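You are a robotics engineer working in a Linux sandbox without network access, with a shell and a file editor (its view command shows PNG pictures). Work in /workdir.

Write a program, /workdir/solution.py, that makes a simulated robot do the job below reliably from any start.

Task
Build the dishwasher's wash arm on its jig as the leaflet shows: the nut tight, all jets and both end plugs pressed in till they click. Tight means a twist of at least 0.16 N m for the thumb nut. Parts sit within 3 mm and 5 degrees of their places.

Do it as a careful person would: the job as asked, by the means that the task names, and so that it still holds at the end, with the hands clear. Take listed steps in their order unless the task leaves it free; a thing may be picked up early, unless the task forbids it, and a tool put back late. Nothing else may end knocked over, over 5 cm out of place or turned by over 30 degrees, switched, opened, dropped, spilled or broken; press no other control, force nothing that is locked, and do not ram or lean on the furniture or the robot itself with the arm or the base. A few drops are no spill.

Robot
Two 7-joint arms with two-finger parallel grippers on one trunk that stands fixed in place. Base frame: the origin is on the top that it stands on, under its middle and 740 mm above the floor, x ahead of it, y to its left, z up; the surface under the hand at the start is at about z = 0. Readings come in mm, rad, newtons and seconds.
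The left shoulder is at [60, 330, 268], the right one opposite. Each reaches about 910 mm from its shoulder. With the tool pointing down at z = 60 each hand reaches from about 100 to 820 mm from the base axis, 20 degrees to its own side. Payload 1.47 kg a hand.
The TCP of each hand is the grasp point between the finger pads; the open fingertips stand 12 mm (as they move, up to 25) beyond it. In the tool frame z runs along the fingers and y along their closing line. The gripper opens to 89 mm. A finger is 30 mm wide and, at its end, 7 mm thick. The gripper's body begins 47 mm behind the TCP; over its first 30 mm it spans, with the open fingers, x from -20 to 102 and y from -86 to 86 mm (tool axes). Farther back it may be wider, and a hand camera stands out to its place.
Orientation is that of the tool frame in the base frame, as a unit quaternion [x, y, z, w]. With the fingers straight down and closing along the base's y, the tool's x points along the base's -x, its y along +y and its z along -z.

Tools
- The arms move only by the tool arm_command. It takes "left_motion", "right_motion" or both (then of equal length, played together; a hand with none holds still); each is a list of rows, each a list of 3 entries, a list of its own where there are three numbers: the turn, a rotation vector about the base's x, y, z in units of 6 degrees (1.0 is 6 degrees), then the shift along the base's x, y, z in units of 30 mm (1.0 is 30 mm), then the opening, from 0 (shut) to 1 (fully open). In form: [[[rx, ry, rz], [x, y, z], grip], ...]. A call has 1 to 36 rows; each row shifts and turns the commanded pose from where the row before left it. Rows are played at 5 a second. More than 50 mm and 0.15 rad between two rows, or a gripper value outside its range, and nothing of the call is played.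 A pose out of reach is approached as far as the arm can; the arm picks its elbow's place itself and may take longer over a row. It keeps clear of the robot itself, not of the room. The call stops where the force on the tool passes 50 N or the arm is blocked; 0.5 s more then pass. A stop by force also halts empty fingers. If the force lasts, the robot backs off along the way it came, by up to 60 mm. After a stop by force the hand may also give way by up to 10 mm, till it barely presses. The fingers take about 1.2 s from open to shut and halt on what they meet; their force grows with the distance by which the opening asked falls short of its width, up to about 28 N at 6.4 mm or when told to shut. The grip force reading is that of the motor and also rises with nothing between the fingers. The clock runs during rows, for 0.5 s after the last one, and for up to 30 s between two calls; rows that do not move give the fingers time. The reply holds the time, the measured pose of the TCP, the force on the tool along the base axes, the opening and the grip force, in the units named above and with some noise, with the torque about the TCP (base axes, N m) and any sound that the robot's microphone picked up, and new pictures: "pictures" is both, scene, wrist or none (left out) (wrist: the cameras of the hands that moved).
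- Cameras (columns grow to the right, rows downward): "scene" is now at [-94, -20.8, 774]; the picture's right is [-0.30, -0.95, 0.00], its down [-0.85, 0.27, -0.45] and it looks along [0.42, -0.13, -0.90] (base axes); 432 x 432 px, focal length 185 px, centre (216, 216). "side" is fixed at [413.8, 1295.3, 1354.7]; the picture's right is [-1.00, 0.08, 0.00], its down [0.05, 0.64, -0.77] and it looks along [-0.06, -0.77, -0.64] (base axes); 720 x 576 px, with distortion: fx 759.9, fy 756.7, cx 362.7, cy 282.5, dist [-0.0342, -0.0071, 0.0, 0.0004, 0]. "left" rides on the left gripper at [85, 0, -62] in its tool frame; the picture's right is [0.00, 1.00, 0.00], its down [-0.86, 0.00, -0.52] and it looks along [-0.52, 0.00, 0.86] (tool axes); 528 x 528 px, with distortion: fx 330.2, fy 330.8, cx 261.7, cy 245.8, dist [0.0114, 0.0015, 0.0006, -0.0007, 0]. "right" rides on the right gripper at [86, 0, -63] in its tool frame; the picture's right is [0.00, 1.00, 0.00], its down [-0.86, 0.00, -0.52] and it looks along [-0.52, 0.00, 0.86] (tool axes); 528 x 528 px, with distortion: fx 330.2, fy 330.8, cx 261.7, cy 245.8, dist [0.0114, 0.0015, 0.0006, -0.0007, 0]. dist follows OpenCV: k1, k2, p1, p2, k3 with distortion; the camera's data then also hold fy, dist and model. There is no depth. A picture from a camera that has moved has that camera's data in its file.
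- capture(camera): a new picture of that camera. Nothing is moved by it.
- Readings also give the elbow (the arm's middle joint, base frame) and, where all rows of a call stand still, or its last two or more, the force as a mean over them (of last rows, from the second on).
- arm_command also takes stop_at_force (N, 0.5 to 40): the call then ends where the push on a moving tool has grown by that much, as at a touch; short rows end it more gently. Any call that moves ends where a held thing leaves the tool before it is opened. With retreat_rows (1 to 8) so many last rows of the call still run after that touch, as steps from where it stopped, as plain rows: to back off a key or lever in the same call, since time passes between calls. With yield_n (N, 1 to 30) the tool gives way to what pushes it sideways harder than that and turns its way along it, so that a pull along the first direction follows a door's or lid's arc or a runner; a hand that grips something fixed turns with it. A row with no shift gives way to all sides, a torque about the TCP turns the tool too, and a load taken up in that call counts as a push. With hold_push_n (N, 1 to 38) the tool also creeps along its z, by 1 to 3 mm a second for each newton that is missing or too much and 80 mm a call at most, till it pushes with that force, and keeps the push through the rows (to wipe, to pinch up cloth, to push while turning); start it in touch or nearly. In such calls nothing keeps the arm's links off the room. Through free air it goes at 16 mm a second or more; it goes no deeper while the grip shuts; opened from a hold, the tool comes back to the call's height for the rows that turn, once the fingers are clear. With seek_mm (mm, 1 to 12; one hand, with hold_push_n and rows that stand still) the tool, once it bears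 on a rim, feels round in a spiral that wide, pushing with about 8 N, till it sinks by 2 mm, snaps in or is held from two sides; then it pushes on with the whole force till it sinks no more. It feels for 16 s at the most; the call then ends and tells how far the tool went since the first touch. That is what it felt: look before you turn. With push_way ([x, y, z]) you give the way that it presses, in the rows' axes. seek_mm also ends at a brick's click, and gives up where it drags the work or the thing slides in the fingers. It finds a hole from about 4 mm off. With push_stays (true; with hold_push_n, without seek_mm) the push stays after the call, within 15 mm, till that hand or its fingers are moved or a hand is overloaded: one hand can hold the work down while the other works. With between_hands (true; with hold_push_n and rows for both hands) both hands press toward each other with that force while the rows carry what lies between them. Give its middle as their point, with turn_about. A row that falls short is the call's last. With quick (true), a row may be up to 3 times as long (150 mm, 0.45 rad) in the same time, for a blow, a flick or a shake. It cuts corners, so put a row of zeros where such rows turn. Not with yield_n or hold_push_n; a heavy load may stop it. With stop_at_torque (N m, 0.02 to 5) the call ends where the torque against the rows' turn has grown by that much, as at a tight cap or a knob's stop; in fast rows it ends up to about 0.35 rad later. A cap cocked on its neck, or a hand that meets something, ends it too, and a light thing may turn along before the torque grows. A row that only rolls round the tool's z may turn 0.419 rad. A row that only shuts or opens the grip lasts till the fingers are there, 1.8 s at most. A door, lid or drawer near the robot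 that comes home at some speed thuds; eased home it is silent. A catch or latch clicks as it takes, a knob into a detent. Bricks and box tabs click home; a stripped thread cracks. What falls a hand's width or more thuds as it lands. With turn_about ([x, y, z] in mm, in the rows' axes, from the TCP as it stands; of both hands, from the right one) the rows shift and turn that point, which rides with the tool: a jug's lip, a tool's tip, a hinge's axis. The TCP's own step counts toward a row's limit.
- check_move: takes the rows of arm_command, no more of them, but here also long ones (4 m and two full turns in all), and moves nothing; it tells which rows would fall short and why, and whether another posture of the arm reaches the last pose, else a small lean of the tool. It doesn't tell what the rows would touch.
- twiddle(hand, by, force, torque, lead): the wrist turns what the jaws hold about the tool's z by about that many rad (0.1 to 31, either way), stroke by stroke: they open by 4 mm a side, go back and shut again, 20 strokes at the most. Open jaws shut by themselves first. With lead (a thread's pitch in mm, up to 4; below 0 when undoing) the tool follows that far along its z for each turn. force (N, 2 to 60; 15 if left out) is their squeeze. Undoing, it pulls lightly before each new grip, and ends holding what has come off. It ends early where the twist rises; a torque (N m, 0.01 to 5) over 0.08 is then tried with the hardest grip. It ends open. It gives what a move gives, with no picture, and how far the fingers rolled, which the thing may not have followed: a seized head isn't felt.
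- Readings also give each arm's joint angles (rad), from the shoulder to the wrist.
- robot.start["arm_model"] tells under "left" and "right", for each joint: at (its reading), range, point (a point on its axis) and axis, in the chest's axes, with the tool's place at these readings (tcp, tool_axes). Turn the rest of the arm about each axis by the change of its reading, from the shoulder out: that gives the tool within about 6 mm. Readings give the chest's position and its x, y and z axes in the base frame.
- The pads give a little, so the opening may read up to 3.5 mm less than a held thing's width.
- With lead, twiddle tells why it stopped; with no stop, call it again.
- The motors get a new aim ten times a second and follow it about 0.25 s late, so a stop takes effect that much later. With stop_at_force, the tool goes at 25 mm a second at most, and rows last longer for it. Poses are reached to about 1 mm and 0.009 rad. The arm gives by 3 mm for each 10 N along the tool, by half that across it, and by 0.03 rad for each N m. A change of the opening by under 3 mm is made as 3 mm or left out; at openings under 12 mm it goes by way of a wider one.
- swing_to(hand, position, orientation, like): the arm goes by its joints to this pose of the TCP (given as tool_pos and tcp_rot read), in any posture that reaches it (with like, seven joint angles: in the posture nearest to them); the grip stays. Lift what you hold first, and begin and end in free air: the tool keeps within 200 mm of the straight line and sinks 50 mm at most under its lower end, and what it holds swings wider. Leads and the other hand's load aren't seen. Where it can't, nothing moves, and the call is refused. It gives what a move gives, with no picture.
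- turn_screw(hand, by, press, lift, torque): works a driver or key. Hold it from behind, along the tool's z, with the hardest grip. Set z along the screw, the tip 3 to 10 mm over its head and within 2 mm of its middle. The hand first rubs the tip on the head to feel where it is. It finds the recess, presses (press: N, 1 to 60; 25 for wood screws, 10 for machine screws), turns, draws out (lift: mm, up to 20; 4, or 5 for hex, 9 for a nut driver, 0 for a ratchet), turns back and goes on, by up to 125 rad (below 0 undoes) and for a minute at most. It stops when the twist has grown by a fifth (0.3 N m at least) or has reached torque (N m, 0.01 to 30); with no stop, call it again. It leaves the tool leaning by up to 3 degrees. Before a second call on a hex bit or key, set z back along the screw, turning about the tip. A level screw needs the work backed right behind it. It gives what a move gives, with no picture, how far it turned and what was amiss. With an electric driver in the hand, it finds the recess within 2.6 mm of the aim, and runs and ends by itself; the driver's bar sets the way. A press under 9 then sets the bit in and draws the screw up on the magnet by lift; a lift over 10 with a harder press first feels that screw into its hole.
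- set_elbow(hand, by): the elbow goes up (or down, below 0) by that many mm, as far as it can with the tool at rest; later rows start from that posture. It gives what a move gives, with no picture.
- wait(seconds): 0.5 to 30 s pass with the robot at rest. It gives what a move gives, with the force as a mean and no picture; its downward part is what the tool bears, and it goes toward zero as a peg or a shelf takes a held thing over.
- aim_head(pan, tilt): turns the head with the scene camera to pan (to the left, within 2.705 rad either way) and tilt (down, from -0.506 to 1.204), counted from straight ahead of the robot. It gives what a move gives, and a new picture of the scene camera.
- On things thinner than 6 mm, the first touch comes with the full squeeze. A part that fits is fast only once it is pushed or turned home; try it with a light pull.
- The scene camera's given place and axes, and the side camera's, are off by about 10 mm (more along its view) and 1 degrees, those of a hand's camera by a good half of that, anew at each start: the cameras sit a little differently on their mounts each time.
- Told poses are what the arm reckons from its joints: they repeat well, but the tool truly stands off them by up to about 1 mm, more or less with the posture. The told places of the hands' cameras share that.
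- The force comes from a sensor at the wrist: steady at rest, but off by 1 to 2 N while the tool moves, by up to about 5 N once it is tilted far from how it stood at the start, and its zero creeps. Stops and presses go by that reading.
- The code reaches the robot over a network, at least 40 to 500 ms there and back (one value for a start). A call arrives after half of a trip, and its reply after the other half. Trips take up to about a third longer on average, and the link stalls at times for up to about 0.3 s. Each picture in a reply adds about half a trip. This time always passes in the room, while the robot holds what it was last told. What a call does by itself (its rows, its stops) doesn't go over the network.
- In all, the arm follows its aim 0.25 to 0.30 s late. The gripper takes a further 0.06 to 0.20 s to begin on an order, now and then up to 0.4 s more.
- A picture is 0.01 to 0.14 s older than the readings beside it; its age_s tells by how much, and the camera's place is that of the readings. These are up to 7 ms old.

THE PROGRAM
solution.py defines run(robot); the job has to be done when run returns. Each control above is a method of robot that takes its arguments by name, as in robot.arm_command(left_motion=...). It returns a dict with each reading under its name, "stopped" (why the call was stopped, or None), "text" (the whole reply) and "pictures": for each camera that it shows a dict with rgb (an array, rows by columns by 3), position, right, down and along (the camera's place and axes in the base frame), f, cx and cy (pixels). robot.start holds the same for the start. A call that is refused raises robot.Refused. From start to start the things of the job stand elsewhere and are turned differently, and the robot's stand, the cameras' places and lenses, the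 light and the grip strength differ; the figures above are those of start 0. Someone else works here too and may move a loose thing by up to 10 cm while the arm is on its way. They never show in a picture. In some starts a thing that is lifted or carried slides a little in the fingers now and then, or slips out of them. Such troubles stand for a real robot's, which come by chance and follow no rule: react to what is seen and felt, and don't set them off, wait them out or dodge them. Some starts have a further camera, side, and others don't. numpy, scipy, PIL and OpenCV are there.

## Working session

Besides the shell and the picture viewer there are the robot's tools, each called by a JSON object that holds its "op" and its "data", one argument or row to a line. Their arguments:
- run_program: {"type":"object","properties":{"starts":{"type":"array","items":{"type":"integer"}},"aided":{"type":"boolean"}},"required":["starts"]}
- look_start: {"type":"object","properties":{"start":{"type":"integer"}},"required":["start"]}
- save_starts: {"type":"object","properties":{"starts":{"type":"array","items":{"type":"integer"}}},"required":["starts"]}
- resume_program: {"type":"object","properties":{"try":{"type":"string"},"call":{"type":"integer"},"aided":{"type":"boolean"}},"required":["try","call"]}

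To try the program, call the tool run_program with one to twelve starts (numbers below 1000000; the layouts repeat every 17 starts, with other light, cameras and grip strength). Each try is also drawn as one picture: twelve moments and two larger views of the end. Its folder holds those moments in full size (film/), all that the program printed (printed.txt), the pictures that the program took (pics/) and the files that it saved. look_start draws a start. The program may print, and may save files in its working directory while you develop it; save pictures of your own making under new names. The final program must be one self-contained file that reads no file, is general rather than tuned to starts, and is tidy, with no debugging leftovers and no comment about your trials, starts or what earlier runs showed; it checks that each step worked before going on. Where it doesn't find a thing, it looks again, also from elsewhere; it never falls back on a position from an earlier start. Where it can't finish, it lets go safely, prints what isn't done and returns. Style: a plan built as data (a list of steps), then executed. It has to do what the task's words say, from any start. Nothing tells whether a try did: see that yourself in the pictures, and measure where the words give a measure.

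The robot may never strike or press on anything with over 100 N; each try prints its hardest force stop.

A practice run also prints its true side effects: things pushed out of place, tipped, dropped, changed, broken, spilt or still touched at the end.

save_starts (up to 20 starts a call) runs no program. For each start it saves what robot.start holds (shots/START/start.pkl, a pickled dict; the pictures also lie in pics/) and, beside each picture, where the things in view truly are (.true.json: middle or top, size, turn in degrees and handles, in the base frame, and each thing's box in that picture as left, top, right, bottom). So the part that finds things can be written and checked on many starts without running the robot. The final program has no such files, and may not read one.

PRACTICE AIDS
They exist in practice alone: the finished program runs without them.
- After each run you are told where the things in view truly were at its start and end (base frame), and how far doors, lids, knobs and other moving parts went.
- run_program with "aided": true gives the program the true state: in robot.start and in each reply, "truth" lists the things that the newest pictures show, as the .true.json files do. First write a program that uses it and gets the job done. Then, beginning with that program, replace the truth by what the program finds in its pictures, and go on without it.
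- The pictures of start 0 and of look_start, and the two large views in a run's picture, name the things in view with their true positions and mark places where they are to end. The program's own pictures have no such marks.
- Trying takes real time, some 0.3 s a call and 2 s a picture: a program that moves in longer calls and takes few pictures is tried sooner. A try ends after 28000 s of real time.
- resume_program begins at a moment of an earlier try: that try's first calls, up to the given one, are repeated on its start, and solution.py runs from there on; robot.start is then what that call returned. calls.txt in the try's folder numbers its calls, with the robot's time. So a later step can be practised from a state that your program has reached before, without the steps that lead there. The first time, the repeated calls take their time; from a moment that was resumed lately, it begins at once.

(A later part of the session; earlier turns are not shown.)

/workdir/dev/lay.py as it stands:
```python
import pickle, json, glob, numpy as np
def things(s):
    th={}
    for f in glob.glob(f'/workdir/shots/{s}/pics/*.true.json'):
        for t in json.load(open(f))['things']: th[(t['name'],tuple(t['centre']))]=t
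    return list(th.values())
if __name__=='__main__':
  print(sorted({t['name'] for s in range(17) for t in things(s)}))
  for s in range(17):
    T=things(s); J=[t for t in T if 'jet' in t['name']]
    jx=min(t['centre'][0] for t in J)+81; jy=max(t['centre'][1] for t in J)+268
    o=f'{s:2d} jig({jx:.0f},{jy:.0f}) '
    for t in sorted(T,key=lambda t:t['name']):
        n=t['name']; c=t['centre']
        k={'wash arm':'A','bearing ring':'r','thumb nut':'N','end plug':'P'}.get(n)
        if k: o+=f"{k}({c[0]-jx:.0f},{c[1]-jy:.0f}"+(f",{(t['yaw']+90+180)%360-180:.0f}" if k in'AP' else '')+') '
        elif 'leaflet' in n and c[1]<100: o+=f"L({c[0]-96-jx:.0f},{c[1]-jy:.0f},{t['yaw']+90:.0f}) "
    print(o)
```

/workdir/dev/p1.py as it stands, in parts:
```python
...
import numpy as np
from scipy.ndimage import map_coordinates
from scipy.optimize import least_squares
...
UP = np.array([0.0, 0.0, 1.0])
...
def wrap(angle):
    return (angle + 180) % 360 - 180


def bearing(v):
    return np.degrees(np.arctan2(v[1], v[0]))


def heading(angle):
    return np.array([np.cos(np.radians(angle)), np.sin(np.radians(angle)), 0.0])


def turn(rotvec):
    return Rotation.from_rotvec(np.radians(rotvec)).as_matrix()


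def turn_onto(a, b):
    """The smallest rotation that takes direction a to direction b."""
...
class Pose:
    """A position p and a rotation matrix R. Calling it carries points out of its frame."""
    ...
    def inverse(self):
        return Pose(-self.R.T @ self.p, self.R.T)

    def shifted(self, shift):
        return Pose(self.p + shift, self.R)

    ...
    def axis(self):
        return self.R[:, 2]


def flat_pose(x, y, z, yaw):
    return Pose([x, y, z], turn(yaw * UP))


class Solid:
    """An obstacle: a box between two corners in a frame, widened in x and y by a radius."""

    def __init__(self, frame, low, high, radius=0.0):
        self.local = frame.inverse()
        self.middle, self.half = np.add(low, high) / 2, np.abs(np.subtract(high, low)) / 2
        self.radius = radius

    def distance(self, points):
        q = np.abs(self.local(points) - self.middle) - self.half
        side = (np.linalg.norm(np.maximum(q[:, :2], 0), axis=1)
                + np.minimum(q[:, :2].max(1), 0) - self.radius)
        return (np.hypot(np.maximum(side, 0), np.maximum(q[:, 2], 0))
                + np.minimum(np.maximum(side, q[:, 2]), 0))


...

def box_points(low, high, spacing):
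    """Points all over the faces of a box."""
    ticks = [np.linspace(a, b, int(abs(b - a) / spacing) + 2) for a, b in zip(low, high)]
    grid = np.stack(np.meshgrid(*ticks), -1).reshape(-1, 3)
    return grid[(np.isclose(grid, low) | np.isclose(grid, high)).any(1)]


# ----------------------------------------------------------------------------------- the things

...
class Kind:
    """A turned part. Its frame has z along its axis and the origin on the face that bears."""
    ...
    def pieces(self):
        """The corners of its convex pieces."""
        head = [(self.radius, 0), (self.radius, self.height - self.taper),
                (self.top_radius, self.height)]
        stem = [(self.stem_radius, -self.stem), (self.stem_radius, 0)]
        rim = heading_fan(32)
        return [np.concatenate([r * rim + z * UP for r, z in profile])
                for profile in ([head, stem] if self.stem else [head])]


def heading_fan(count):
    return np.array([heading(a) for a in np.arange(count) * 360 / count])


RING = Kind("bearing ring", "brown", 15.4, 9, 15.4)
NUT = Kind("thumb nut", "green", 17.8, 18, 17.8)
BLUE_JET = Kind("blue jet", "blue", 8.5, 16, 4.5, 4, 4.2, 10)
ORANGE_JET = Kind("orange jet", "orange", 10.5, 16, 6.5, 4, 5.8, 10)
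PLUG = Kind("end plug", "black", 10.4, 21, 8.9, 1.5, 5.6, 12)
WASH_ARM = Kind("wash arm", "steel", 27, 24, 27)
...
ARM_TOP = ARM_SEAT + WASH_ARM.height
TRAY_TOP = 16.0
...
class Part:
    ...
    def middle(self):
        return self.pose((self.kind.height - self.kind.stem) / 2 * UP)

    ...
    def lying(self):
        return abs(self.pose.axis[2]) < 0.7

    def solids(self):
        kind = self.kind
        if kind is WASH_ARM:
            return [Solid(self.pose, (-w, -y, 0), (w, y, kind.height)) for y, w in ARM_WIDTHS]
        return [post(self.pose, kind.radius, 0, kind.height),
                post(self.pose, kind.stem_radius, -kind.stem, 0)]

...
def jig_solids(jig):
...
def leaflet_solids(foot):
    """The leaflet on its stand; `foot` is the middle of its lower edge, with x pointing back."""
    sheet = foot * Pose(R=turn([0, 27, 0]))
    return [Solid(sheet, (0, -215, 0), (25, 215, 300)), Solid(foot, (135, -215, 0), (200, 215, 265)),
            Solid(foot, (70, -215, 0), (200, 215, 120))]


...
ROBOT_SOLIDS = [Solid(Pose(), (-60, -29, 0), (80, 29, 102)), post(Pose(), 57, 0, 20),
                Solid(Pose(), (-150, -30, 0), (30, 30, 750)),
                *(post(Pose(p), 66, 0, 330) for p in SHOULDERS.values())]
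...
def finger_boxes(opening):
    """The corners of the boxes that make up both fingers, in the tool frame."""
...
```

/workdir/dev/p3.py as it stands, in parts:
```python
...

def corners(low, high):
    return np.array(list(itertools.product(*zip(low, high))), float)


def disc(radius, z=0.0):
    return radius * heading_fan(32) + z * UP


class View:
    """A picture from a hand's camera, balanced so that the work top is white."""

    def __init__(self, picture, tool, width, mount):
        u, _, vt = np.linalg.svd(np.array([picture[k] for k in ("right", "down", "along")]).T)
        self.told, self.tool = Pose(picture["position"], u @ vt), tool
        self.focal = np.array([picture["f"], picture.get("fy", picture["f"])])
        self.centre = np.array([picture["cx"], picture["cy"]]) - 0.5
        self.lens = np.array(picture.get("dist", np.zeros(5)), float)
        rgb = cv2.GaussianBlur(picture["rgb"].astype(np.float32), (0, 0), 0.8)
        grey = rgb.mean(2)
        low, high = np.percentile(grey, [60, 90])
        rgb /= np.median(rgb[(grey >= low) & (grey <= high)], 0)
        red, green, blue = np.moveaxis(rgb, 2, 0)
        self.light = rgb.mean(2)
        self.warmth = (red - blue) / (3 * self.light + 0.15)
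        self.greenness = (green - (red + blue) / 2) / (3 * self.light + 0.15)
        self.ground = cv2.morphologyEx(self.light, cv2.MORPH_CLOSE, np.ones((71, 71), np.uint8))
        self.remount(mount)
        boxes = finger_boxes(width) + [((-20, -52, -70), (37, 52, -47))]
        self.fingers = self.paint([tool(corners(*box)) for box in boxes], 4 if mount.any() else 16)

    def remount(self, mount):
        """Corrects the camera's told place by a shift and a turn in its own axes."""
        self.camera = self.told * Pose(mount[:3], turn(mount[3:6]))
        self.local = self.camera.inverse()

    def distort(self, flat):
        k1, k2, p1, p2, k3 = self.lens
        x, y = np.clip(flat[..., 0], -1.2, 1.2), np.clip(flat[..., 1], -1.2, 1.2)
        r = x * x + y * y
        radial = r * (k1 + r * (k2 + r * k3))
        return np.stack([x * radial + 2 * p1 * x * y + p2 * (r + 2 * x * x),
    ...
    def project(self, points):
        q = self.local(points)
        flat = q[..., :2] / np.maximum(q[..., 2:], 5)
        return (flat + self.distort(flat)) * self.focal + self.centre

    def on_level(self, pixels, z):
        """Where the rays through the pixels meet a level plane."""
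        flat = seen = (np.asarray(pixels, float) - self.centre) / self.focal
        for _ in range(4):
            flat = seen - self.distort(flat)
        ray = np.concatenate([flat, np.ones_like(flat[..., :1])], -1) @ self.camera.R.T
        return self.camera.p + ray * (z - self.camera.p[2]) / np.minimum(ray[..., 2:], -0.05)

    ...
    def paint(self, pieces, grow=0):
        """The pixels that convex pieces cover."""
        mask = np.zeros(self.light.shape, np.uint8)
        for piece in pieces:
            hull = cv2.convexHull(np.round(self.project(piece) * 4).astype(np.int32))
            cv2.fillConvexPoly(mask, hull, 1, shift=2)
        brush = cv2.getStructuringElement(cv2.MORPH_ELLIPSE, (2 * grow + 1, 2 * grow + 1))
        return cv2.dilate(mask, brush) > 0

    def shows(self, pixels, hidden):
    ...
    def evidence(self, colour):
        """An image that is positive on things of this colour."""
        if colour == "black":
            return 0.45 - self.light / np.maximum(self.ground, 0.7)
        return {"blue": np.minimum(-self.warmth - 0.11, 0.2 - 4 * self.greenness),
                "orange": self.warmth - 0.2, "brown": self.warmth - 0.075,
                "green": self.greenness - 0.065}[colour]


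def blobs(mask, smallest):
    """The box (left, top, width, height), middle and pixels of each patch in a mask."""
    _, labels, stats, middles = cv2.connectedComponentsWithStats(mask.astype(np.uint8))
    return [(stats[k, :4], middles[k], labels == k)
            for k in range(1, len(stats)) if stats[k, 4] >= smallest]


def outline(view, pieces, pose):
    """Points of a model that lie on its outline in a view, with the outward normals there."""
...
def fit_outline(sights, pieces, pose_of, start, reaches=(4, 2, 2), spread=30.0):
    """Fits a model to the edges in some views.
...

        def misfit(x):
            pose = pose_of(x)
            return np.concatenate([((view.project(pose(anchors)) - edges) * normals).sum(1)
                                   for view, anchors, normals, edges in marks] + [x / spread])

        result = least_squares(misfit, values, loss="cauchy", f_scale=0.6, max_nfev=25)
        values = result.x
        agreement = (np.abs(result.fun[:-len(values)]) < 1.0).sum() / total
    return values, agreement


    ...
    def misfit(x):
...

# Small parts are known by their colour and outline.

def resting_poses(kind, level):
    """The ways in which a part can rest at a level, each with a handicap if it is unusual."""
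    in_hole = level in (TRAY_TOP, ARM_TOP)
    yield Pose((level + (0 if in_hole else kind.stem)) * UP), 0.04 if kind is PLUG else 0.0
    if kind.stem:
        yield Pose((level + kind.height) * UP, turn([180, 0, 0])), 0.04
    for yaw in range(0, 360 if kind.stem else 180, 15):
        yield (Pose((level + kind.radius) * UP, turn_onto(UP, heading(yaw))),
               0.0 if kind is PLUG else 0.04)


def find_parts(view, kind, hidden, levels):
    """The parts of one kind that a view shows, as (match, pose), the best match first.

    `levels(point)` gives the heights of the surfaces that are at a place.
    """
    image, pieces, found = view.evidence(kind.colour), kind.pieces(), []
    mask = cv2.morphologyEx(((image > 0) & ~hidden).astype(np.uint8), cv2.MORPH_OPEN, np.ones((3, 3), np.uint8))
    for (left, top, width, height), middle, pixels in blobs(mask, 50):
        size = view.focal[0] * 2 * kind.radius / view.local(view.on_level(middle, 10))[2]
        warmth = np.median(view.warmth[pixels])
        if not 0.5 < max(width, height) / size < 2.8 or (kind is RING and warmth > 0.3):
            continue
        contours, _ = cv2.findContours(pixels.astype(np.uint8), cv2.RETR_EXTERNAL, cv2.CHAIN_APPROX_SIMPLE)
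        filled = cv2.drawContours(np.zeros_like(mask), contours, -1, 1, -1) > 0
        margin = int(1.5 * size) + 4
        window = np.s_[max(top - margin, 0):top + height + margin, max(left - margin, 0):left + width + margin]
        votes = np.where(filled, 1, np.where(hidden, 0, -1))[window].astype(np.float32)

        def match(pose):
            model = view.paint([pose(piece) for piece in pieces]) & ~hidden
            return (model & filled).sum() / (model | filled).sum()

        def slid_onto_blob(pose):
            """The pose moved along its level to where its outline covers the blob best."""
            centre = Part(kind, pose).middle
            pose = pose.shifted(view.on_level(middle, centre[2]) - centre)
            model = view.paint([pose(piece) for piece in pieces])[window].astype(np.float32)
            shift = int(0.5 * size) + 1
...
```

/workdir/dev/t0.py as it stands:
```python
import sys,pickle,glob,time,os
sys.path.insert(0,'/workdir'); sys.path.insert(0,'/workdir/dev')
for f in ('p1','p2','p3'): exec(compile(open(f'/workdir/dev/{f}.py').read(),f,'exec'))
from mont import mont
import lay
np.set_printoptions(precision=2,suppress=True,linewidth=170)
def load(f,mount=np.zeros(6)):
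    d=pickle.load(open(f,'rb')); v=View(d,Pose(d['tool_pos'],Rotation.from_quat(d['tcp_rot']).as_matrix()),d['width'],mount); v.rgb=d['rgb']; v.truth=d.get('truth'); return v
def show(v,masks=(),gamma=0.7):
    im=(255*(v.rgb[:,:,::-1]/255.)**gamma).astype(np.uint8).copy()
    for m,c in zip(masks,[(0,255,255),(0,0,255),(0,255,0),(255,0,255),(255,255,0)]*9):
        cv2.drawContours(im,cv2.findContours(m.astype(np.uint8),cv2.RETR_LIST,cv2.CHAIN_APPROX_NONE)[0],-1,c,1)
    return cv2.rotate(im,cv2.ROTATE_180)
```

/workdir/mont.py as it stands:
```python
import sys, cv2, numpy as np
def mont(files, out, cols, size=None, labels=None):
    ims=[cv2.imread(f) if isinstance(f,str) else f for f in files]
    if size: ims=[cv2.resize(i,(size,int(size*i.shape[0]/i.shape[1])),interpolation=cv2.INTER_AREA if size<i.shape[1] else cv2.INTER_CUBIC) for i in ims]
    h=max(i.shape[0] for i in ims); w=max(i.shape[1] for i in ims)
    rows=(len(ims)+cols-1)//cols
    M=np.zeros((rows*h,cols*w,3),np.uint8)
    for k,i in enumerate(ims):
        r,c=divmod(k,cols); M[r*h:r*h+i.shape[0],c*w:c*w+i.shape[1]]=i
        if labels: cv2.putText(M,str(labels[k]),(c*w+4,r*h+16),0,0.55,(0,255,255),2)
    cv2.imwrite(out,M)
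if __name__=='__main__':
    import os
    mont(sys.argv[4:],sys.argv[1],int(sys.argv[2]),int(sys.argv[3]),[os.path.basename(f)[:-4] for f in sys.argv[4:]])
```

```bash
cd /workdir/dev && python3 - <<'E'
import re
p1=open('p1.py').read()
p1=p1.replace('''    def __init__(self, frame, low, high, radius=0.0):
        self.local = frame.inverse()
        self.middle, self.half = np.add(low, high) / 2, np.abs(np.subtract(high, low)) / 2
        self.radius = radius
''','''    def __init__(self, frame, low, high, radius=0.0):
        self.local = frame.inverse()
        self.middle, self.half = np.add(low, high) / 2, np.abs(np.subtract(high, low)) / 2
        self.radius = radius
        rim = disc(radius)[::2] if radius else np.zeros((1, 3))
        self.hull = frame(np.unique(box_points(low, high, 80), axis=0)[:, None] + rim).reshape(-1, 3)
''')
p1=p1.replace('''def box_points(low, high, spacing):
    """Points all over the faces of a box."""
    ticks = [np.linspace(a, b, int(abs(b - a) / spacing) + 2) for a, b in zip(low, high)]
    grid = np.stack(np.meshgrid(*ticks), -1).reshape(-1, 3)
    return grid[(np.isclose(grid, low) | np.isclose(grid, high)).any(1)]


''','')
p1=p1.replace('''class Solid:''','''def disc(radius, z=0.0):
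    """Points round a level circle."""
    around = np.linspace(0, 2 * np.pi, 32, endpoint=False)
    return np.column_stack([radius * np.cos(around), radius * np.sin(around), np.full(32, float(z))])


def corners(low, high):
    return np.array(list(itertools.product(*zip(low, high))), float)


def box_points(low, high, spacing):
    """Points all over the faces of a box."""
    ticks = [np.linspace(a, b, int(abs(b - a) / spacing) + 2) for a, b in zip(low, high)]
    grid = np.stack(np.meshgrid(*ticks), -1).reshape(-1, 3)
    return grid[(np.isclose(grid, low) | np.isclose(grid, high)).any(1)]


class Solid:''')
p1=p1.replace('''        rim = heading_fan(32)
        return [np.concatenate([r * rim + z * UP for r, z in profile])
                for profile in ([head, stem] if self.stem else [head])]


def heading_fan(count):
    return np.array([heading(a) for a in np.arange(count) * 360 / count])
''','''        return [np.concatenate([disc(r, z) for r, z in profile])
                for profile in ([head, stem] if self.stem else [head])]

    @property
    def middle(self):
        return (self.height - self.stem) / 2 * UP
''')
p1=p1.replace("return self.pose((self.kind.height - self.kind.stem) / 2 * UP)","return self.pose(self.kind.middle)")
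p1=p1.replace('''        return abs(self.pose.axis[2]) < 0.7
''','''        return abs(self.pose.axis[2]) < 0.7

    @property
    def upset(self):
        """Whether it must be turned over before it can be fitted."""
        return not self.lying if self.kind is PLUG else self.pose.axis[2] < 0.7
''')
p1=p1.replace("from scipy.ndimage import map_coordinates","from scipy.ndimage import binary_fill_holes, map_coordinates")
open('p1.py','w').write(p1)

p3=open('p3.py').read()
p3=p3.replace('''def corners(low, high):
    return np.array(list(itertools.product(*zip(low, high))), float)


def disc(radius, z=0.0):
    return radius * heading_fan(32) + z * UP


''','')
p3=p3.replace('''        self.remount(mount)
        boxes = finger_boxes(width) + [((-20, -52, -70), (37, 52, -47))]
        self.fingers = self.paint([tool(corners(*box)) for box in boxes], 4 if mount.any() else 16)
''','''        boxes = finger_boxes(width) + [((-20, -52, -70), (37, 52, -47))]
        self.gripper = [tool(corners(*box)) for box in boxes]
        self.remount(mount)
''')
p3=p3.replace('''        self.local = self.camera.inverse()
''','''        self.local = self.camera.inverse()
        self.margin = 4 if mount.any() else 16

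    @property
    def fingers(self):
        return self.paint(self.gripper, self.margin)
''')
p3=p3.replace('''            hull = cv2.convexHull(np.round(self.project(piece) * 4).astype(np.int32))
            cv2.fillConvexPoly(mask, hull, 1, shift=2)
        brush = cv2.getStructuringElement(cv2.MORPH_ELLIPSE, (2 * grow + 1, 2 * grow + 1))
        return cv2.dilate(mask, brush) > 0
''','''            ahead = piece[self.local(piece)[:, 2] > 5]
            if len(ahead):
                hull = cv2.convexHull(np.round(self.project(ahead) * 4).astype(np.int32))
                cv2.fillConvexPoly(mask, hull, 1, shift=2)
        return cv2.dilate(mask, brush(grow)) > 0
''')
p3=p3.replace('''class View:''','''def brush(radius):
    return cv2.getStructuringElement(cv2.MORPH_ELLIPSE, (2 * radius + 1, 2 * radius + 1))


class View:''')
p3=p3.replace('''            return 0.45 - self.light / np.maximum(self.ground, 0.7)
''','''            coloured = np.maximum(np.abs(self.warmth) - 0.075, self.greenness - 0.065)
            return 0.45 - self.light / np.maximum(self.ground, 0.7) - 20 * np.maximum(coloured, 0)
''')
i=p3.index('# Small parts are known')
p3=p3[:i]+'''# Small parts are known by their colour and outline.

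def resting_poses(kind, level):
    """The ways in which a part can rest at a level, each with a handicap if it is unusual."""
    in_hole = level in (TRAY_TOP, ARM_TOP)
    yield Pose((level + (0 if in_hole else kind.stem)) * UP), 0.04 if kind is PLUG else 0.0
    if kind.stem:
        yield Pose((level + kind.height) * UP, turn([180, 0, 0])), 0.04
    for yaw in range(0, 360 if kind.stem else 180, 15):
        yield (Pose((level + kind.radius) * UP, turn_onto(UP, heading(yaw))),
               0.0 if kind is PLUG else 0.04)


def pieces_in_sight(kind, pose):
    """The pieces of a part, without the stem if that is down a hole."""
    return kind.pieces()[:1] if pose.axis[2] > 0.9 and pose.p[2] > kind.stem + 3 else kind.pieces()


class Scan:
    """The pixels of a view that have the colour of one kind of part.

    What lies on the `ignored` solids does not count; the `screens` may hide a part.
    """

    def __init__(self, view, kind, ignored, screens):
        self.view, self.kind, self.image = view, kind, view.evidence(kind.colour)
        blind = view.fingers | view.paint([s.hull for s in ignored], 2)
        mask = cv2.morphologyEx(((self.image > 0) & ~blind).astype(np.uint8), cv2.MORPH_OPEN, brush(1))
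        self.mask = binary_fill_holes(mask) & ~blind
        self.hidden = blind | (view.paint([s.hull for s in screens], 2) & ~self.mask)

    def silhouette(self, pose, grow=0):
        return self.view.paint([pose(piece) for piece in pieces_in_sight(self.kind, pose)], grow)

    def size(self, point):
        """The part's radius in pixels, were it at a point."""
        return self.view.focal[0] * self.kind.radius / max(self.view.local(point)[2], 20)

    def match(self, pose):
        """How well the pixels agree with a part in a pose, and the share of it that can be seen."""
        middle = pose(self.kind.middle)
        pixel, size = self.view.project(middle), self.size(middle)
        if (pixel < size).any() or (pixel > np.array(self.mask.shape[::-1]) - size).any():
            return 0.0, 0.0
        model = self.silhouette(pose)
        shown = model & ~self.hidden
        around = cv2.circle(np.zeros(model.shape, np.uint8), tuple(map(int, pixel)), int(2.3 * size), 1, -1)
        either = shown | (self.mask & (around > 0))
        return (np.count_nonzero(shown & self.mask) / (np.count_nonzero(either) + 1),
                np.count_nonzero(shown) / (np.count_nonzero(model) + 1))

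    def guesses(self, levels):
        """For each patch of a fitting size, the resting poses that cover it best."""
        for (left, top, width, height), middle, pixels in blobs(self.mask, 50):
            size = self.size(self.view.on_level(middle, 10))
            too_warm = self.kind is RING and np.median(self.view.warmth[pixels]) > 0.3
            if too_warm or not 1 < max(width, height) / size < 7:
                continue
            margin, play = int(3 * size) + 4, int(size) + 1
            window = np.s_[max(top - margin, 0):top + height + margin,
                           max(left - margin, 0):left + width + margin]
            votes = np.pad(np.where(pixels, 1, np.where(self.hidden, 0, -1))[window], play)
            trials = []
            for level in levels(lambda z: self.view.on_level(middle, z)):
                for pose, handicap in resting_poses(self.kind, level):
                    centre = pose(self.kind.middle)
                    start = self.view.on_level(middle, centre[2])
                    model = self.silhouette(pose.shifted(start - centre))[window]
                    scores = cv2.matchTemplate(np.float32(votes), np.float32(model), cv2.TM_CCORR)
                    best = middle + cv2.minMaxLoc(scores)[3] - play
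                    trials.append((pose.shifted(self.view.on_level(best, centre[2]) - centre), handicap))
            yield from sorted(trials, key=lambda trial: trial[1] - self.match(trial[0])[0])[:3]


def joint_match(scans, pose):
    matches, shares = np.array([scan.match(pose) for scan in scans]).T
    return matches @ shares ** 2 / max(shares @ shares, 0.4)


def find_parts(scans, levels, expected=()):
    """The parts that the scans agree on, as (match, pose), the best match first.

    `levels` tells the surfaces along a line of sight. Poses that are `expected` are preferred.
    """
    kind, found = scans[0].kind, []
    guesses = [(pose, -0.04) for pose in expected] + [g for scan in scans for g in scan.guesses(levels)]
    while guesses:
        rated = sorted(((joint_match(scans, pose) - handicap, pose, handicap) for pose, handicap in guesses),
                       key=lambda rating: -rating[0])
        score, rough, _ = rated[0]
        if score < 0.5:
            break

        def pose_of(x):
            return Pose(rough.p + [x[0], x[1], 0], turn(x[2] * (abs(rough.axis[2]) < 0.7) * UP) @ rough.R)

        sights = [(scan.view, scan.image, scan.hidden) for scan in scans if scan.match(rough)[1] > 0.3]
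        pose = pose_of(fit_outline(sights, pieces_in_sight(kind, rough), pose_of, [0, 0, 0], (4, 2, 2))[0])
        found.append((joint_match(scans, pose), pose))
        for scan in scans:
            explained = scan.silhouette(pose, 3)
            scan.hidden, scan.mask = scan.hidden | explained, scan.mask & ~explained
        guesses = [(pose, handicap) for score, pose, handicap in rated[1:] if score > 0.3]
    return sorted(found, key=lambda pair: -pair[0])
'''
open('p3.py','w').write(p3)
E
cat > t2.py <<'E'
from t0 import *
M=pickle.load(open('/workdir/dev/mounts.pkl','rb')); ims=[]
for s in (1,3,6,8,9,12,13,15):
    t=time.time(); d=f'/workdir/runs/008_start{s}'; T=lay.things(s)
    S={n:load(f'{d}/{n}.pkl',M[s]) for n in 's0 s1 s2 s3 c0 c1 c2 c3'.split()}
    J=[x['centre'] for x in T if 'jet' in x['name']]; jig=flat_pose(min(p[0] for p in J)+81,max(p[1] for p in J)+268,0,0)
    L=[x for x in T if 'leaflet' in x['name'] and x['centre'][1]<100][0]; foot=flat_pose(*L['centre'][:2],0,L['yaw']+90)*Pose([-96,0,0])
    A=[x for x in T if x['name']=='wash arm'][0]; arm=Part(WASH_ARM,flat_pose(*A['centre'][:2],0,A['yaw']+90))
    tray=Solid(jig.shifted([-15,-290,0]),(-90,-46,0),(90,46,32))
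    big=ROBOT_SOLIDS+jig_solids(jig)+arm.solids(); known=leaflet_solids(foot)+[tray]; o=[]; masks=[]
    for k in (RING,NUT,PLUG):
        scans=[Scan(v,k,known+big*(k is PLUG),big) for v in S.values()]
        for m,p in find_parts(scans,lambda f:[0.0]):
            c=Part(k,p).middle; tt=min([x for x in T+sum([v.truth for v in S.values()],[]) if x['name']==k.name],key=lambda x:np.linalg.norm(c-x['centre']))
            e=c-tt['centre']; 
            if m>0.6: known=known+Part(k,p).solids()
            o.append(f"{k.name[:2]} {m:.2f} e{np.linalg.norm(e[:2]):.1f}"+(f" y{wrap(bearing(-p.axis)-tt['yaw']-90):.0f}" if k is PLUG else '')+(' ODD' if Part(k,p).upset else '')+(f' at{c.round()}' if np.linalg.norm(e)>8 else ''))
    print(s,' | '.join(o))
    v=load(f'{d}/tray.pkl'); o=[]
    for k in (BLUE_JET,ORANGE_JET):
        for m,p in find_parts([Scan(v,k,leaflet_solids(foot),[])],lambda f:[TRAY_TOP]): o.append(f"{k.name[0]}{m:.2f}{'L' if p.axis[2]<.9 else ''}")
    print('   tray',*o,'t %.1f'%(time.time()-t))
E
python3 t2.py
```

```text
1 be 0.94 e0.2 | be 0.94 e0.6 | th 0.84 e1.1 | en 0.84 e0.3 y1 | en 0.83 e0.3 y0 | en 0.51 e492.5 y-94 at[ 744. -366.   10.] | en 0.45 e655.3 y-137 at[-155. -256.   10.]
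   tray b0.87 b0.83 b0.82 b0.82 b0.81 b0.78 o0.93 o0.92 t 2.4
3 be 0.93 e0.4 | be 0.93 e0.5 | th 0.82 e2.1 | en 0.79 e1.3 y1 | en 0.76 e1.1 y2
   tray b0.88 b0.87 b0.85 b0.84 b0.83 b0.82 o0.94 o0.92 t 2.6
6 be 0.96 e0.4 | be 0.95 e0.6 | th 0.86 e0.4 | en 0.84 e0.5 y2 | en 0.82 e0.9 y0 | en 0.67 e401.9 y-174 at[396. 356.  10.] | en 0.54 e405.7 y43 at[231. 320.  10.] | en 0.52 e245.2 y-15 at[375. 192.  10.]
   tray b0.78 b0.78 b0.78 b0.76L b0.76 b0.74 o0.90 o0.89 t 2.7
8 be 0.96 e0.7 | be 0.94 e0.6 | th 0.82 e0.9 | en 0.81 e0.3 y1 | en 0.81 e0.5 y3 | en 0.67 e304.0 y-163 at[400. 357.  10.] | en 0.65 e378.4 y-19 at[234. 343.  10.] | en 0.53 e160.8 y-163 at[425. 192.  10.] | en 0.50 e365.1 y6 at[230. 324.  10.]
   tray b0.88 b0.88 b0.85 b0.85 b0.83 b0.81 o0.95 o0.94 t 2.3
9 be 0.96 e0.8 | be 0.94 e0.5 | th 0.83 e1.7 | en 0.89 e1.5 y0 | en 0.82 e0.9 y0
   tray b0.84 b0.83 b0.82 b0.79 b0.78 b0.77 o0.94 o0.94 t 1.6
12 be 0.93 e0.2 | be 0.92 e0.4 | th 0.84 e1.6 | en 0.80 e0.9 y2 | en 0.80 e0.6 y1 | en 0.59 e126.7 y-21 at[385. 188.  10.] | en 0.52 e329.4 y-167 at[228. 320.  10.]
   tray b0.90 b0.90 b0.89 b0.86 b0.84 b0.82 o0.90 o0.90 t 2.2
13 be 0.97 e0.5 | be 0.94 e0.6 | th 0.88 e0.9 | en 0.84 e0.5 y1 | en 0.84 e0.6 y1
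   tray b0.92 b0.87 b0.86 b0.86 b0.84 b0.82 o0.93 o0.90 t 2.0
15 be 0.92 e1.3 | be 0.91 e1.3 | th 0.87 e1.4 | en 0.85 e0.5 y-0 | en 0.82 e1.2 y1 | en 0.68 e302.0 y170 at[398. 356.  10.] | en 0.54 e228.4 y75 at[333. 240.  10.] | en 0.45 e360.3 y-12 at[233. 327.  10.]
   tray b0.94 b0.91 b0.90 b0.89 b0.88 b0.86 o0.92 o0.90 t 2.6
```

```bash
cd /workdir/dev && cat > t3.py <<'E'
from t0 import *
M=pickle.load(open('/workdir/dev/mounts.pkl','rb')); ims=[]
def crop(v,c,masks,r=32,z=4):
    px=v.project(np.array(c,float)); x,y=np.round(px).astype(int)
    if min(x,y)<r or max(x,y)>527-r: return
    im=(255*(v.rgb[y-r:y+r,x-r:x+r,::-1]/255.)**0.6).astype(np.uint8); im=cv2.resize(im,None,fx=z,fy=z,interpolation=cv2.INTER_CUBIC)
    for m,col in zip(masks,[(0,255,255),(0,0,255),(255,0,0)]):
        m=cv2.resize(m[y-r:y+r,x-r:x+r].astype(np.uint8),None,fx=z,fy=z,interpolation=cv2.INTER_NEAREST)
        cv2.drawContours(im,cv2.findContours(m,cv2.RETR_LIST,cv2.CHAIN_APPROX_NONE)[0],-1,col,1)
    ims.append(im)
if __name__=='__main__':
  for s,k in ((3,NUT),(9,NUT),(8,NUT),(3,PLUG),(15,PLUG),(15,None)):
    d=f'/workdir/runs/008_start{s}'; T=lay.things(s); n0=len(ims)
    S={n:load(f'{d}/{n}.pkl',M[s]) for n in 's0 s1 s2 s3 c0 c1 c2 c3'.split()}
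    for t in ([x for x in T if x['name']==k.name] if k else [dict(centre=[398,356,10],yaw=80),dict(centre=[233,327,10],yaw=0)]):
        kk=k or PLUG; c=np.array(t['centre'],float); R=turn_onto(UP,-heading(t['yaw']+90)) if kk is PLUG else np.eye(3); p=Pose(c-R@kk.middle,R)
        for v in S.values():
            sc=Scan(v,kk,[],[])
            if sc.match(p)[1]>0.5 and len(ims)<n0+4: crop(v,c,[sc.mask,sc.silhouette(p)])
  mont(ims,'/workdir/v/a.png',6)
E
python3 t3.py
```

```text
(no output)
```

View /workdir/v/a.png

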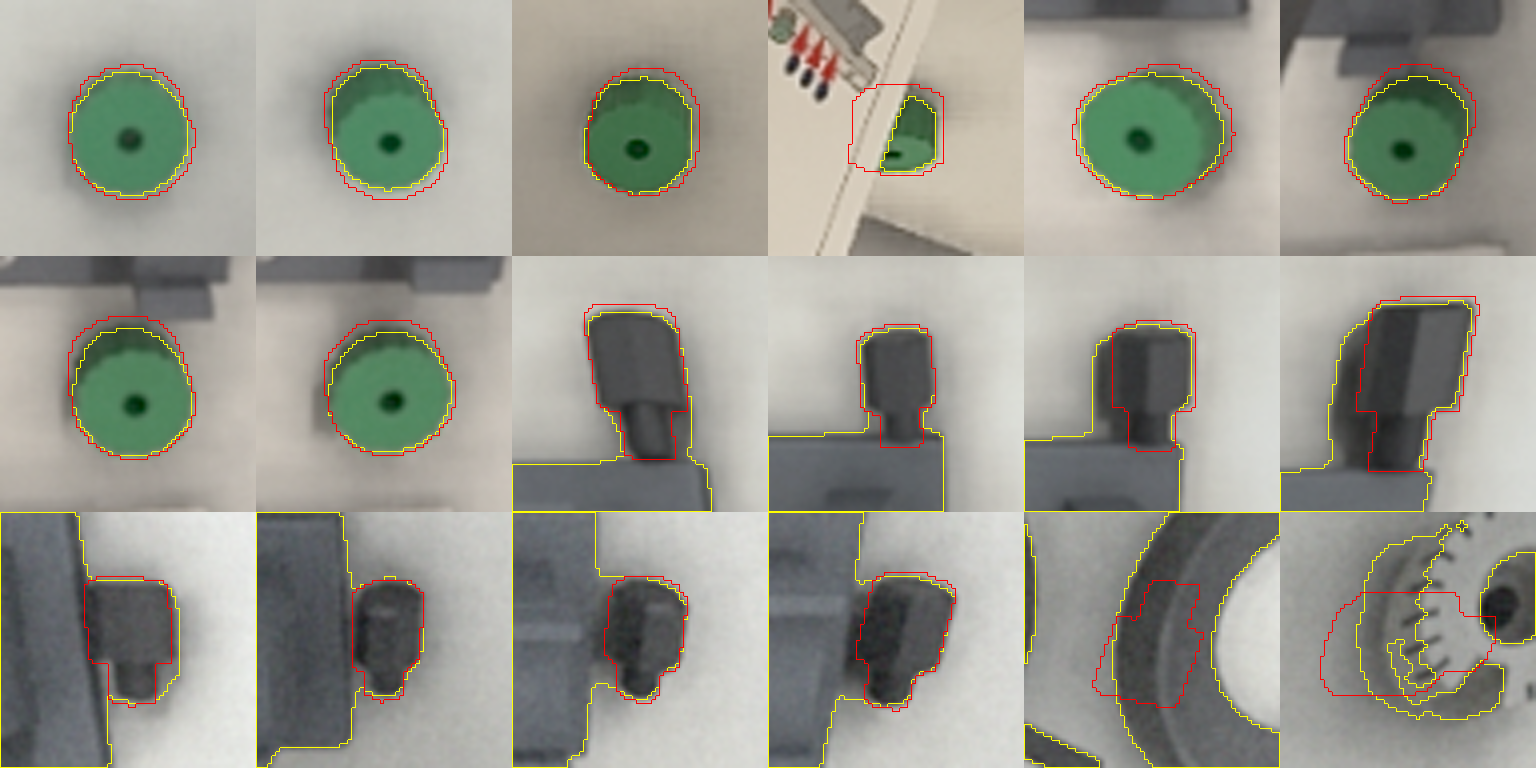

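```bash
cd /workdir/dev && python3 - <<'E'
p1=open('p1.py').read()
p1=p1.replace('NUT = Kind("thumb nut", "green", 17.8, 18, 17.8)','NUT = Kind("thumb nut", "green", 17.0, 18, 17.0)')
open('p1.py','w').write(p1)
p3=open('p3.py').read()
p3=p3.replace("int(2.3 * size), 1, -1)","int(2.8 * size), 1, -1)")
p3=p3.replace('''            if too_warm or not 1 < max(width, height) / size < 7:
''','''            cut_off = pixels[[0, -1]].any() or pixels[:, [0, -1]].any()
            if too_warm or cut_off or not 1 < max(width, height) / size < 7:
''')
p3=p3.replace("return 0.45 - self.light","return 0.41 - self.light")
open('p3.py','w').write(p3)
E
python3 t2.py
```

```text
1 be 0.94 e0.2 | be 0.94 e0.6 | th 0.89 e0.7 | en 0.83 e0.3 y1 | en 0.82 e0.3 y0 | en 0.33 e651.6 y-137 at[-151. -256.   10.] | en 0.27 e491.6 y-113 at[ 746. -363.   10.]
   tray b0.87 b0.83 b0.82 b0.82 b0.81 b0.78 o0.93 o0.92 t 2.1
3 be 0.93 e0.4 | be 0.93 e0.5 | th 0.88 e0.9 | en 0.78 e1.3 y1 | en 0.75 e1.1 y2
   tray b0.88 b0.87 b0.85 b0.84 b0.83 b0.82 o0.94 o0.92 t 2.3
6 be 0.96 e0.4 | be 0.95 e0.6 | th 0.91 e1.0 | en 0.83 e0.5 y2 | en 0.80 e0.9 y0
   tray b0.78 b0.78 b0.78 b0.76L b0.76 b0.74 o0.90 o0.89 t 2.4
8 be 0.96 e0.7 | be 0.94 e0.6 | th 0.88 e0.2 | en 0.80 e0.3 y1 | en 0.78 e0.4 y4
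   tray b0.88 b0.88 b0.85 b0.85 b0.83 b0.81 o0.95 o0.94 t 1.9
9 be 0.96 e0.8 | be 0.94 e0.5 | th 0.89 e1.6 | en 0.87 e1.5 y0 | en 0.83 e0.9 y0
   tray b0.84 b0.83 b0.82 b0.79 b0.78 b0.77 o0.94 o0.94 t 1.4
12 be 0.93 e0.2 | be 0.92 e0.4 | th 0.89 e0.4 | en 0.80 e1.0 y1 | en 0.79 e0.6 y1
   tray b0.90 b0.90 b0.89 b0.86 b0.84 b0.82 o0.90 o0.90 t 1.8
13 be 0.97 e0.5 | be 0.94 e0.6 | th 0.92 e0.5 | en 0.85 e0.6 y1 | en 0.82 e0.5 y1
   tray b0.92 b0.87 b0.86 b0.86 b0.84 b0.82 o0.93 o0.90 t 1.5
15 be 0.92 e1.3 | be 0.91 e1.3 | th 0.92 e1.2 | en 0.85 e0.5 y-0 | en 0.81 e1.2 y1
   tray b0.94 b0.91 b0.90 b0.89 b0.88 b0.86 o0.92 o0.90 t 1.8
```

```bash
cd /workdir/dev && cat > t4.py <<'E'
from t3 import *
for s in (6,9,1,15):
    v=load(f'/workdir/runs/008_start{s}/tray.pkl')
    for k in (BLUE_JET,ORANGE_JET):
        F=find_parts([Scan(v,k,[],[])],lambda f:[TRAY_TOP]); sc=Scan(v,k,[],[])
        for m,p in F[-4:] if k is BLUE_JET else F[:2]: crop(v,p(k.middle),[sc.mask,sc.silhouette(p)],r=21,z=6)
mont(ims,'/workdir/v/a.png',6)
E
python3 t4.py
```

```text
(no output)
```

View /workdir/v/a.png

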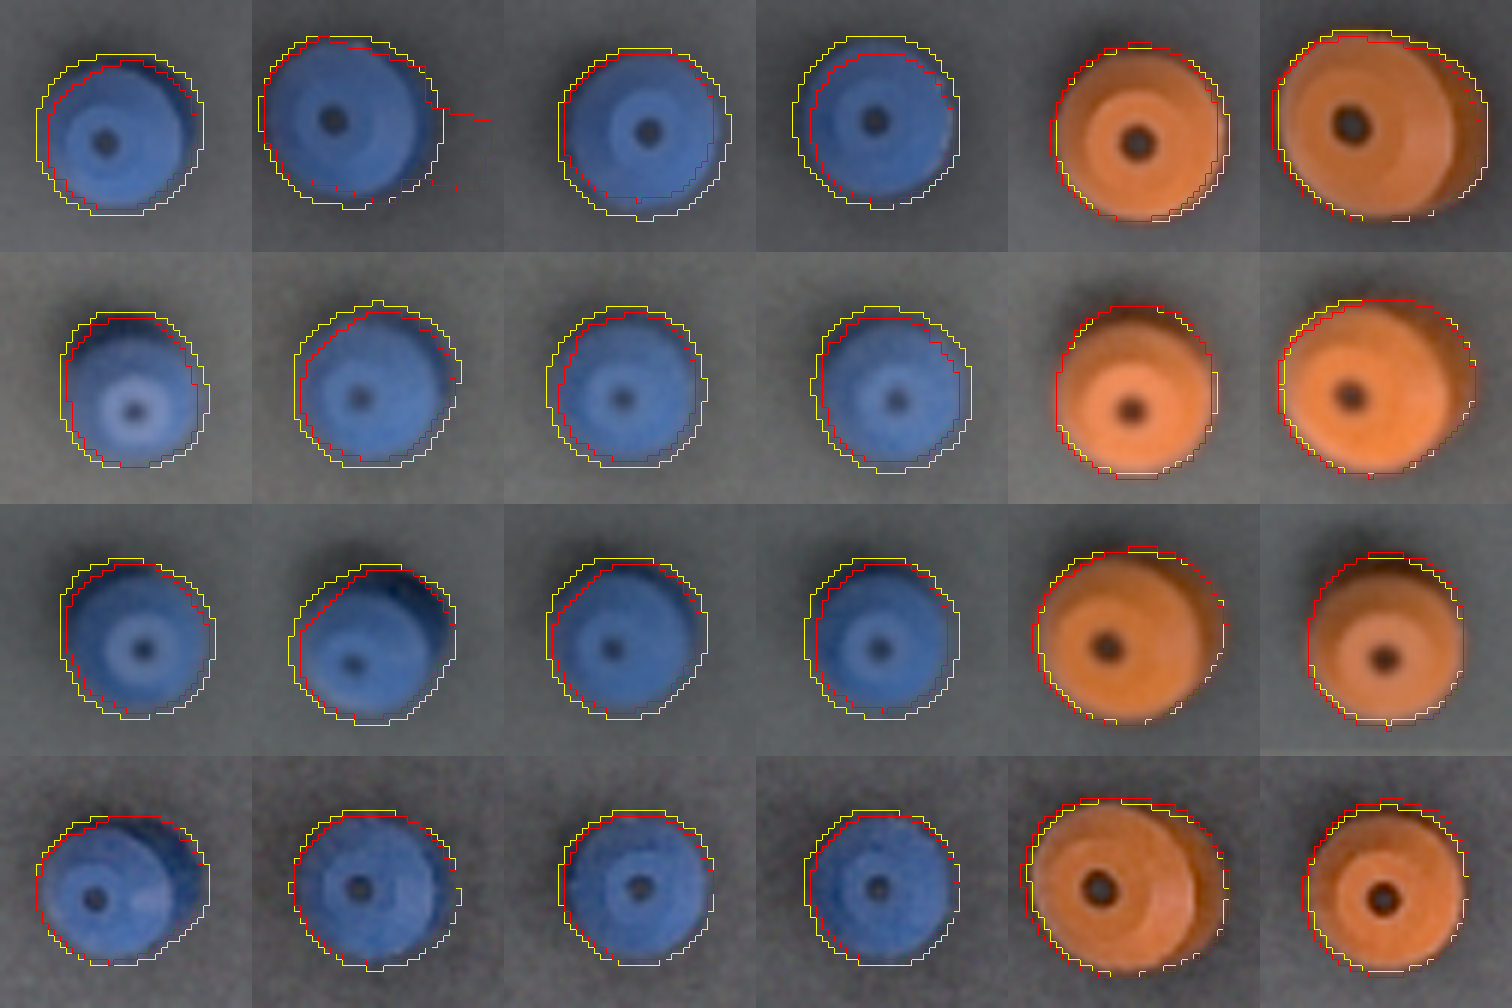

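```bash
cd /workdir/dev && python3 - <<'E'
p3=open('p3.py').read()
old=p3[p3.index('        def misfit(x):\n            pose = pose_of(x)'):p3.index('    return values, agreement')]
new='''        def misfit(x):
            pose, blur = pose_of(x[:-1]), x[-1]
            return np.concatenate([((view.project(pose(anchors)) - edges) * normals).sum(1) + blur
                                   for view, anchors, normals, edges in marks] + [x[:-1] / spread, x[-1:]])

        result = least_squares(misfit, [*values, 0], loss="cauchy", f_scale=0.8, max_nfev=25)
        values = result.x[:-1]
        agreement = (np.abs(result.fun[:-len(result.x)]) < 1.0).sum() / total
'''
p3=p3.replace(old,new)
p3=p3.replace('-self.warmth - 0.11','-self.warmth - 0.135')
p3=p3.replace("0.04 if kind is PLUG else 0.0\n","0.08 if kind is PLUG else 0.0\n").replace("turn([180, 0, 0])), 0.04","turn([180, 0, 0])), 0.08").replace("0.0 if kind is PLUG else 0.04)","0.0 if kind is PLUG else 0.08)")
open('p3.py','w').write(p3)
E
python3 t2.py; python3 t1.py | grep -v "^    "
```

```text
1 be 0.94 e0.2 | be 0.94 e0.6 | th 0.88 e0.7 | en 0.83 e0.3 y1 | en 0.82 e0.4 y1 | en 0.71 e492.1 y-84 at[ 741. -368.   10.] | en 0.36 e657.7 y-138 at[-157. -258.   10.]
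   tray b0.93 b0.90 b0.87 b0.87 b0.85 b0.85 o0.93 o0.92 t 1.8
3 be 0.93 e0.4 | be 0.92 e0.4 | th 0.88 e0.1 | en 0.78 e1.3 y1 | en 0.75 e0.9 y1
   tray b0.92 b0.92 b0.91 b0.88 b0.87 b0.86 o0.94 o0.91 t 1.9
6 be 0.96 e0.4 | be 0.95 e0.7 | th 0.91 e1.4 | en 0.82 e0.5 y1 | en 0.80 e0.8 y-0
   tray b0.83 b0.83 b0.83 b0.79 b0.79 b0.76 o0.95 o0.95 t 2.1
8 be 0.96 e0.7 | be 0.94 e0.6 | th 0.87 e1.5 | en 0.79 e0.4 y1 | en 0.78 e0.5 y1
   tray b0.92 b0.92 b0.90 b0.90 b0.88 b0.85 o0.95 o0.94 t 1.7
9 be 0.96 e0.8 | be 0.94 e0.5 | th 0.90 e2.2 | en 0.87 e1.6 y0 | en 0.83 e0.9 y0
   tray b0.90 b0.89 b0.89 b0.84 b0.84 b0.83 o0.94 o0.94 t 1.3
12 be 0.93 e0.3 | be 0.92 e0.4 | th 0.88 e0.8 | en 0.79 e1.1 y1 | en 0.79 e0.7 y1
   tray b0.96 b0.94 b0.93 b0.93 b0.91 b0.86 o0.90 o0.90 t 1.7
13 be 0.96 e0.5 | be 0.94 e0.8 | th 0.92 e0.4 | en 0.85 e0.8 y1 | en 0.82 e0.6 y1
   tray b0.95 b0.93 b0.91 b0.91 b0.89 b0.88 o0.94 o0.90 t 1.6
15 be 0.92 e1.5 | be 0.91 e1.2 | th 0.92 e1.2 | en 0.83 e0.7 y-1 | en 0.80 e1.1 y1
   tray b0.96 b0.95 b0.94 b0.94 b0.92 b0.89 o0.92 o0.90 t 2.0
1 [0, 0, 9, 3, 9, 6, 9, 6] err [ 0.32  0.22 -0.19] 0.1 mount [ 0.28 -4.87 -9.99 -0.57 -0.4  -0.13] res 0.11
   jig (array([ 380.  , -199.71,   -0.22]), np.float64(0.01)) t 1.6
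3 [0, 6, 9, 0, 6, 6, 6, 9] err [ 0.51 -0.13 -1.92] -0.3 mount [ 0.83 -0.05 -1.72  0.59  0.06  0.35] res 0.31
   jig (array([ 330.02, -200.04,   -1.7 ]), np.float64(-0.05)) t 1.6
6 [0, 4, 9, 9, 7, 9, 7, 9] err [ 0.76  0.57 -0.25] 0.2 mount [-0.18 -5.56  0.05  0.07 -0.16 -0.07] res 0.18
   jig (array([ 380.59, -249.6 ,    0.06]), np.float64(0.06)) t 1.6
8 [0, 0, 9, 3, 7, 9, 7, 9] err [ 0.18 -0.27 -0.53] 0.0 mount [ 1.7   5.56 -2.61 -0.19  0.2   0.34] res 0.17
   jig (array([ 379.93, -250.23,   -0.39]), np.float64(-0.06)) t 1.6
9 [0, 4, 9, 9, 9, 9, 8, 9] err [ 0.53 -0.77 -0.35] 0.4 mount [-0.    0.46 -1.88 -0.47  0.42 -0.26] res 0.20
   jig (array([ 380.42, -200.5 ,    0.09]), np.float64(-0.09)) t 1.6
12 [0, 0, 9, 4, 9, 9, 8, 8] err [-0.1   0.05 -0.32] -0.1 mount [ 0.9   0.89  9.09  0.07 -0.25 -0.22] res 0.16
   jig (array([ 379.56, -250.38,   -0.09]), np.float64(-0.05)) t 1.6
13 [0, 5, 9, 0, 7, 9, 8, 9] err [ 0.25 -0.51 -0.17] 0.1 mount [ 1.96  7.07 -7.82 -0.11 -0.28  0.46] res 0.13
   jig (array([ 329.96, -200.02,    0.15]), np.float64(-0.04)) t 1.5
15 [0, 3, 9, 8, 7, 9, 7, 8] err [ 0.61  1.29 -0.73] -0.3 mount [-1.3  -3.8  -5.99 -0.21  0.    0.22] res 0.25
   jig (array([ 380.27, -248.95,   -0.42]), np.float64(-0.05)) t 1.6
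```

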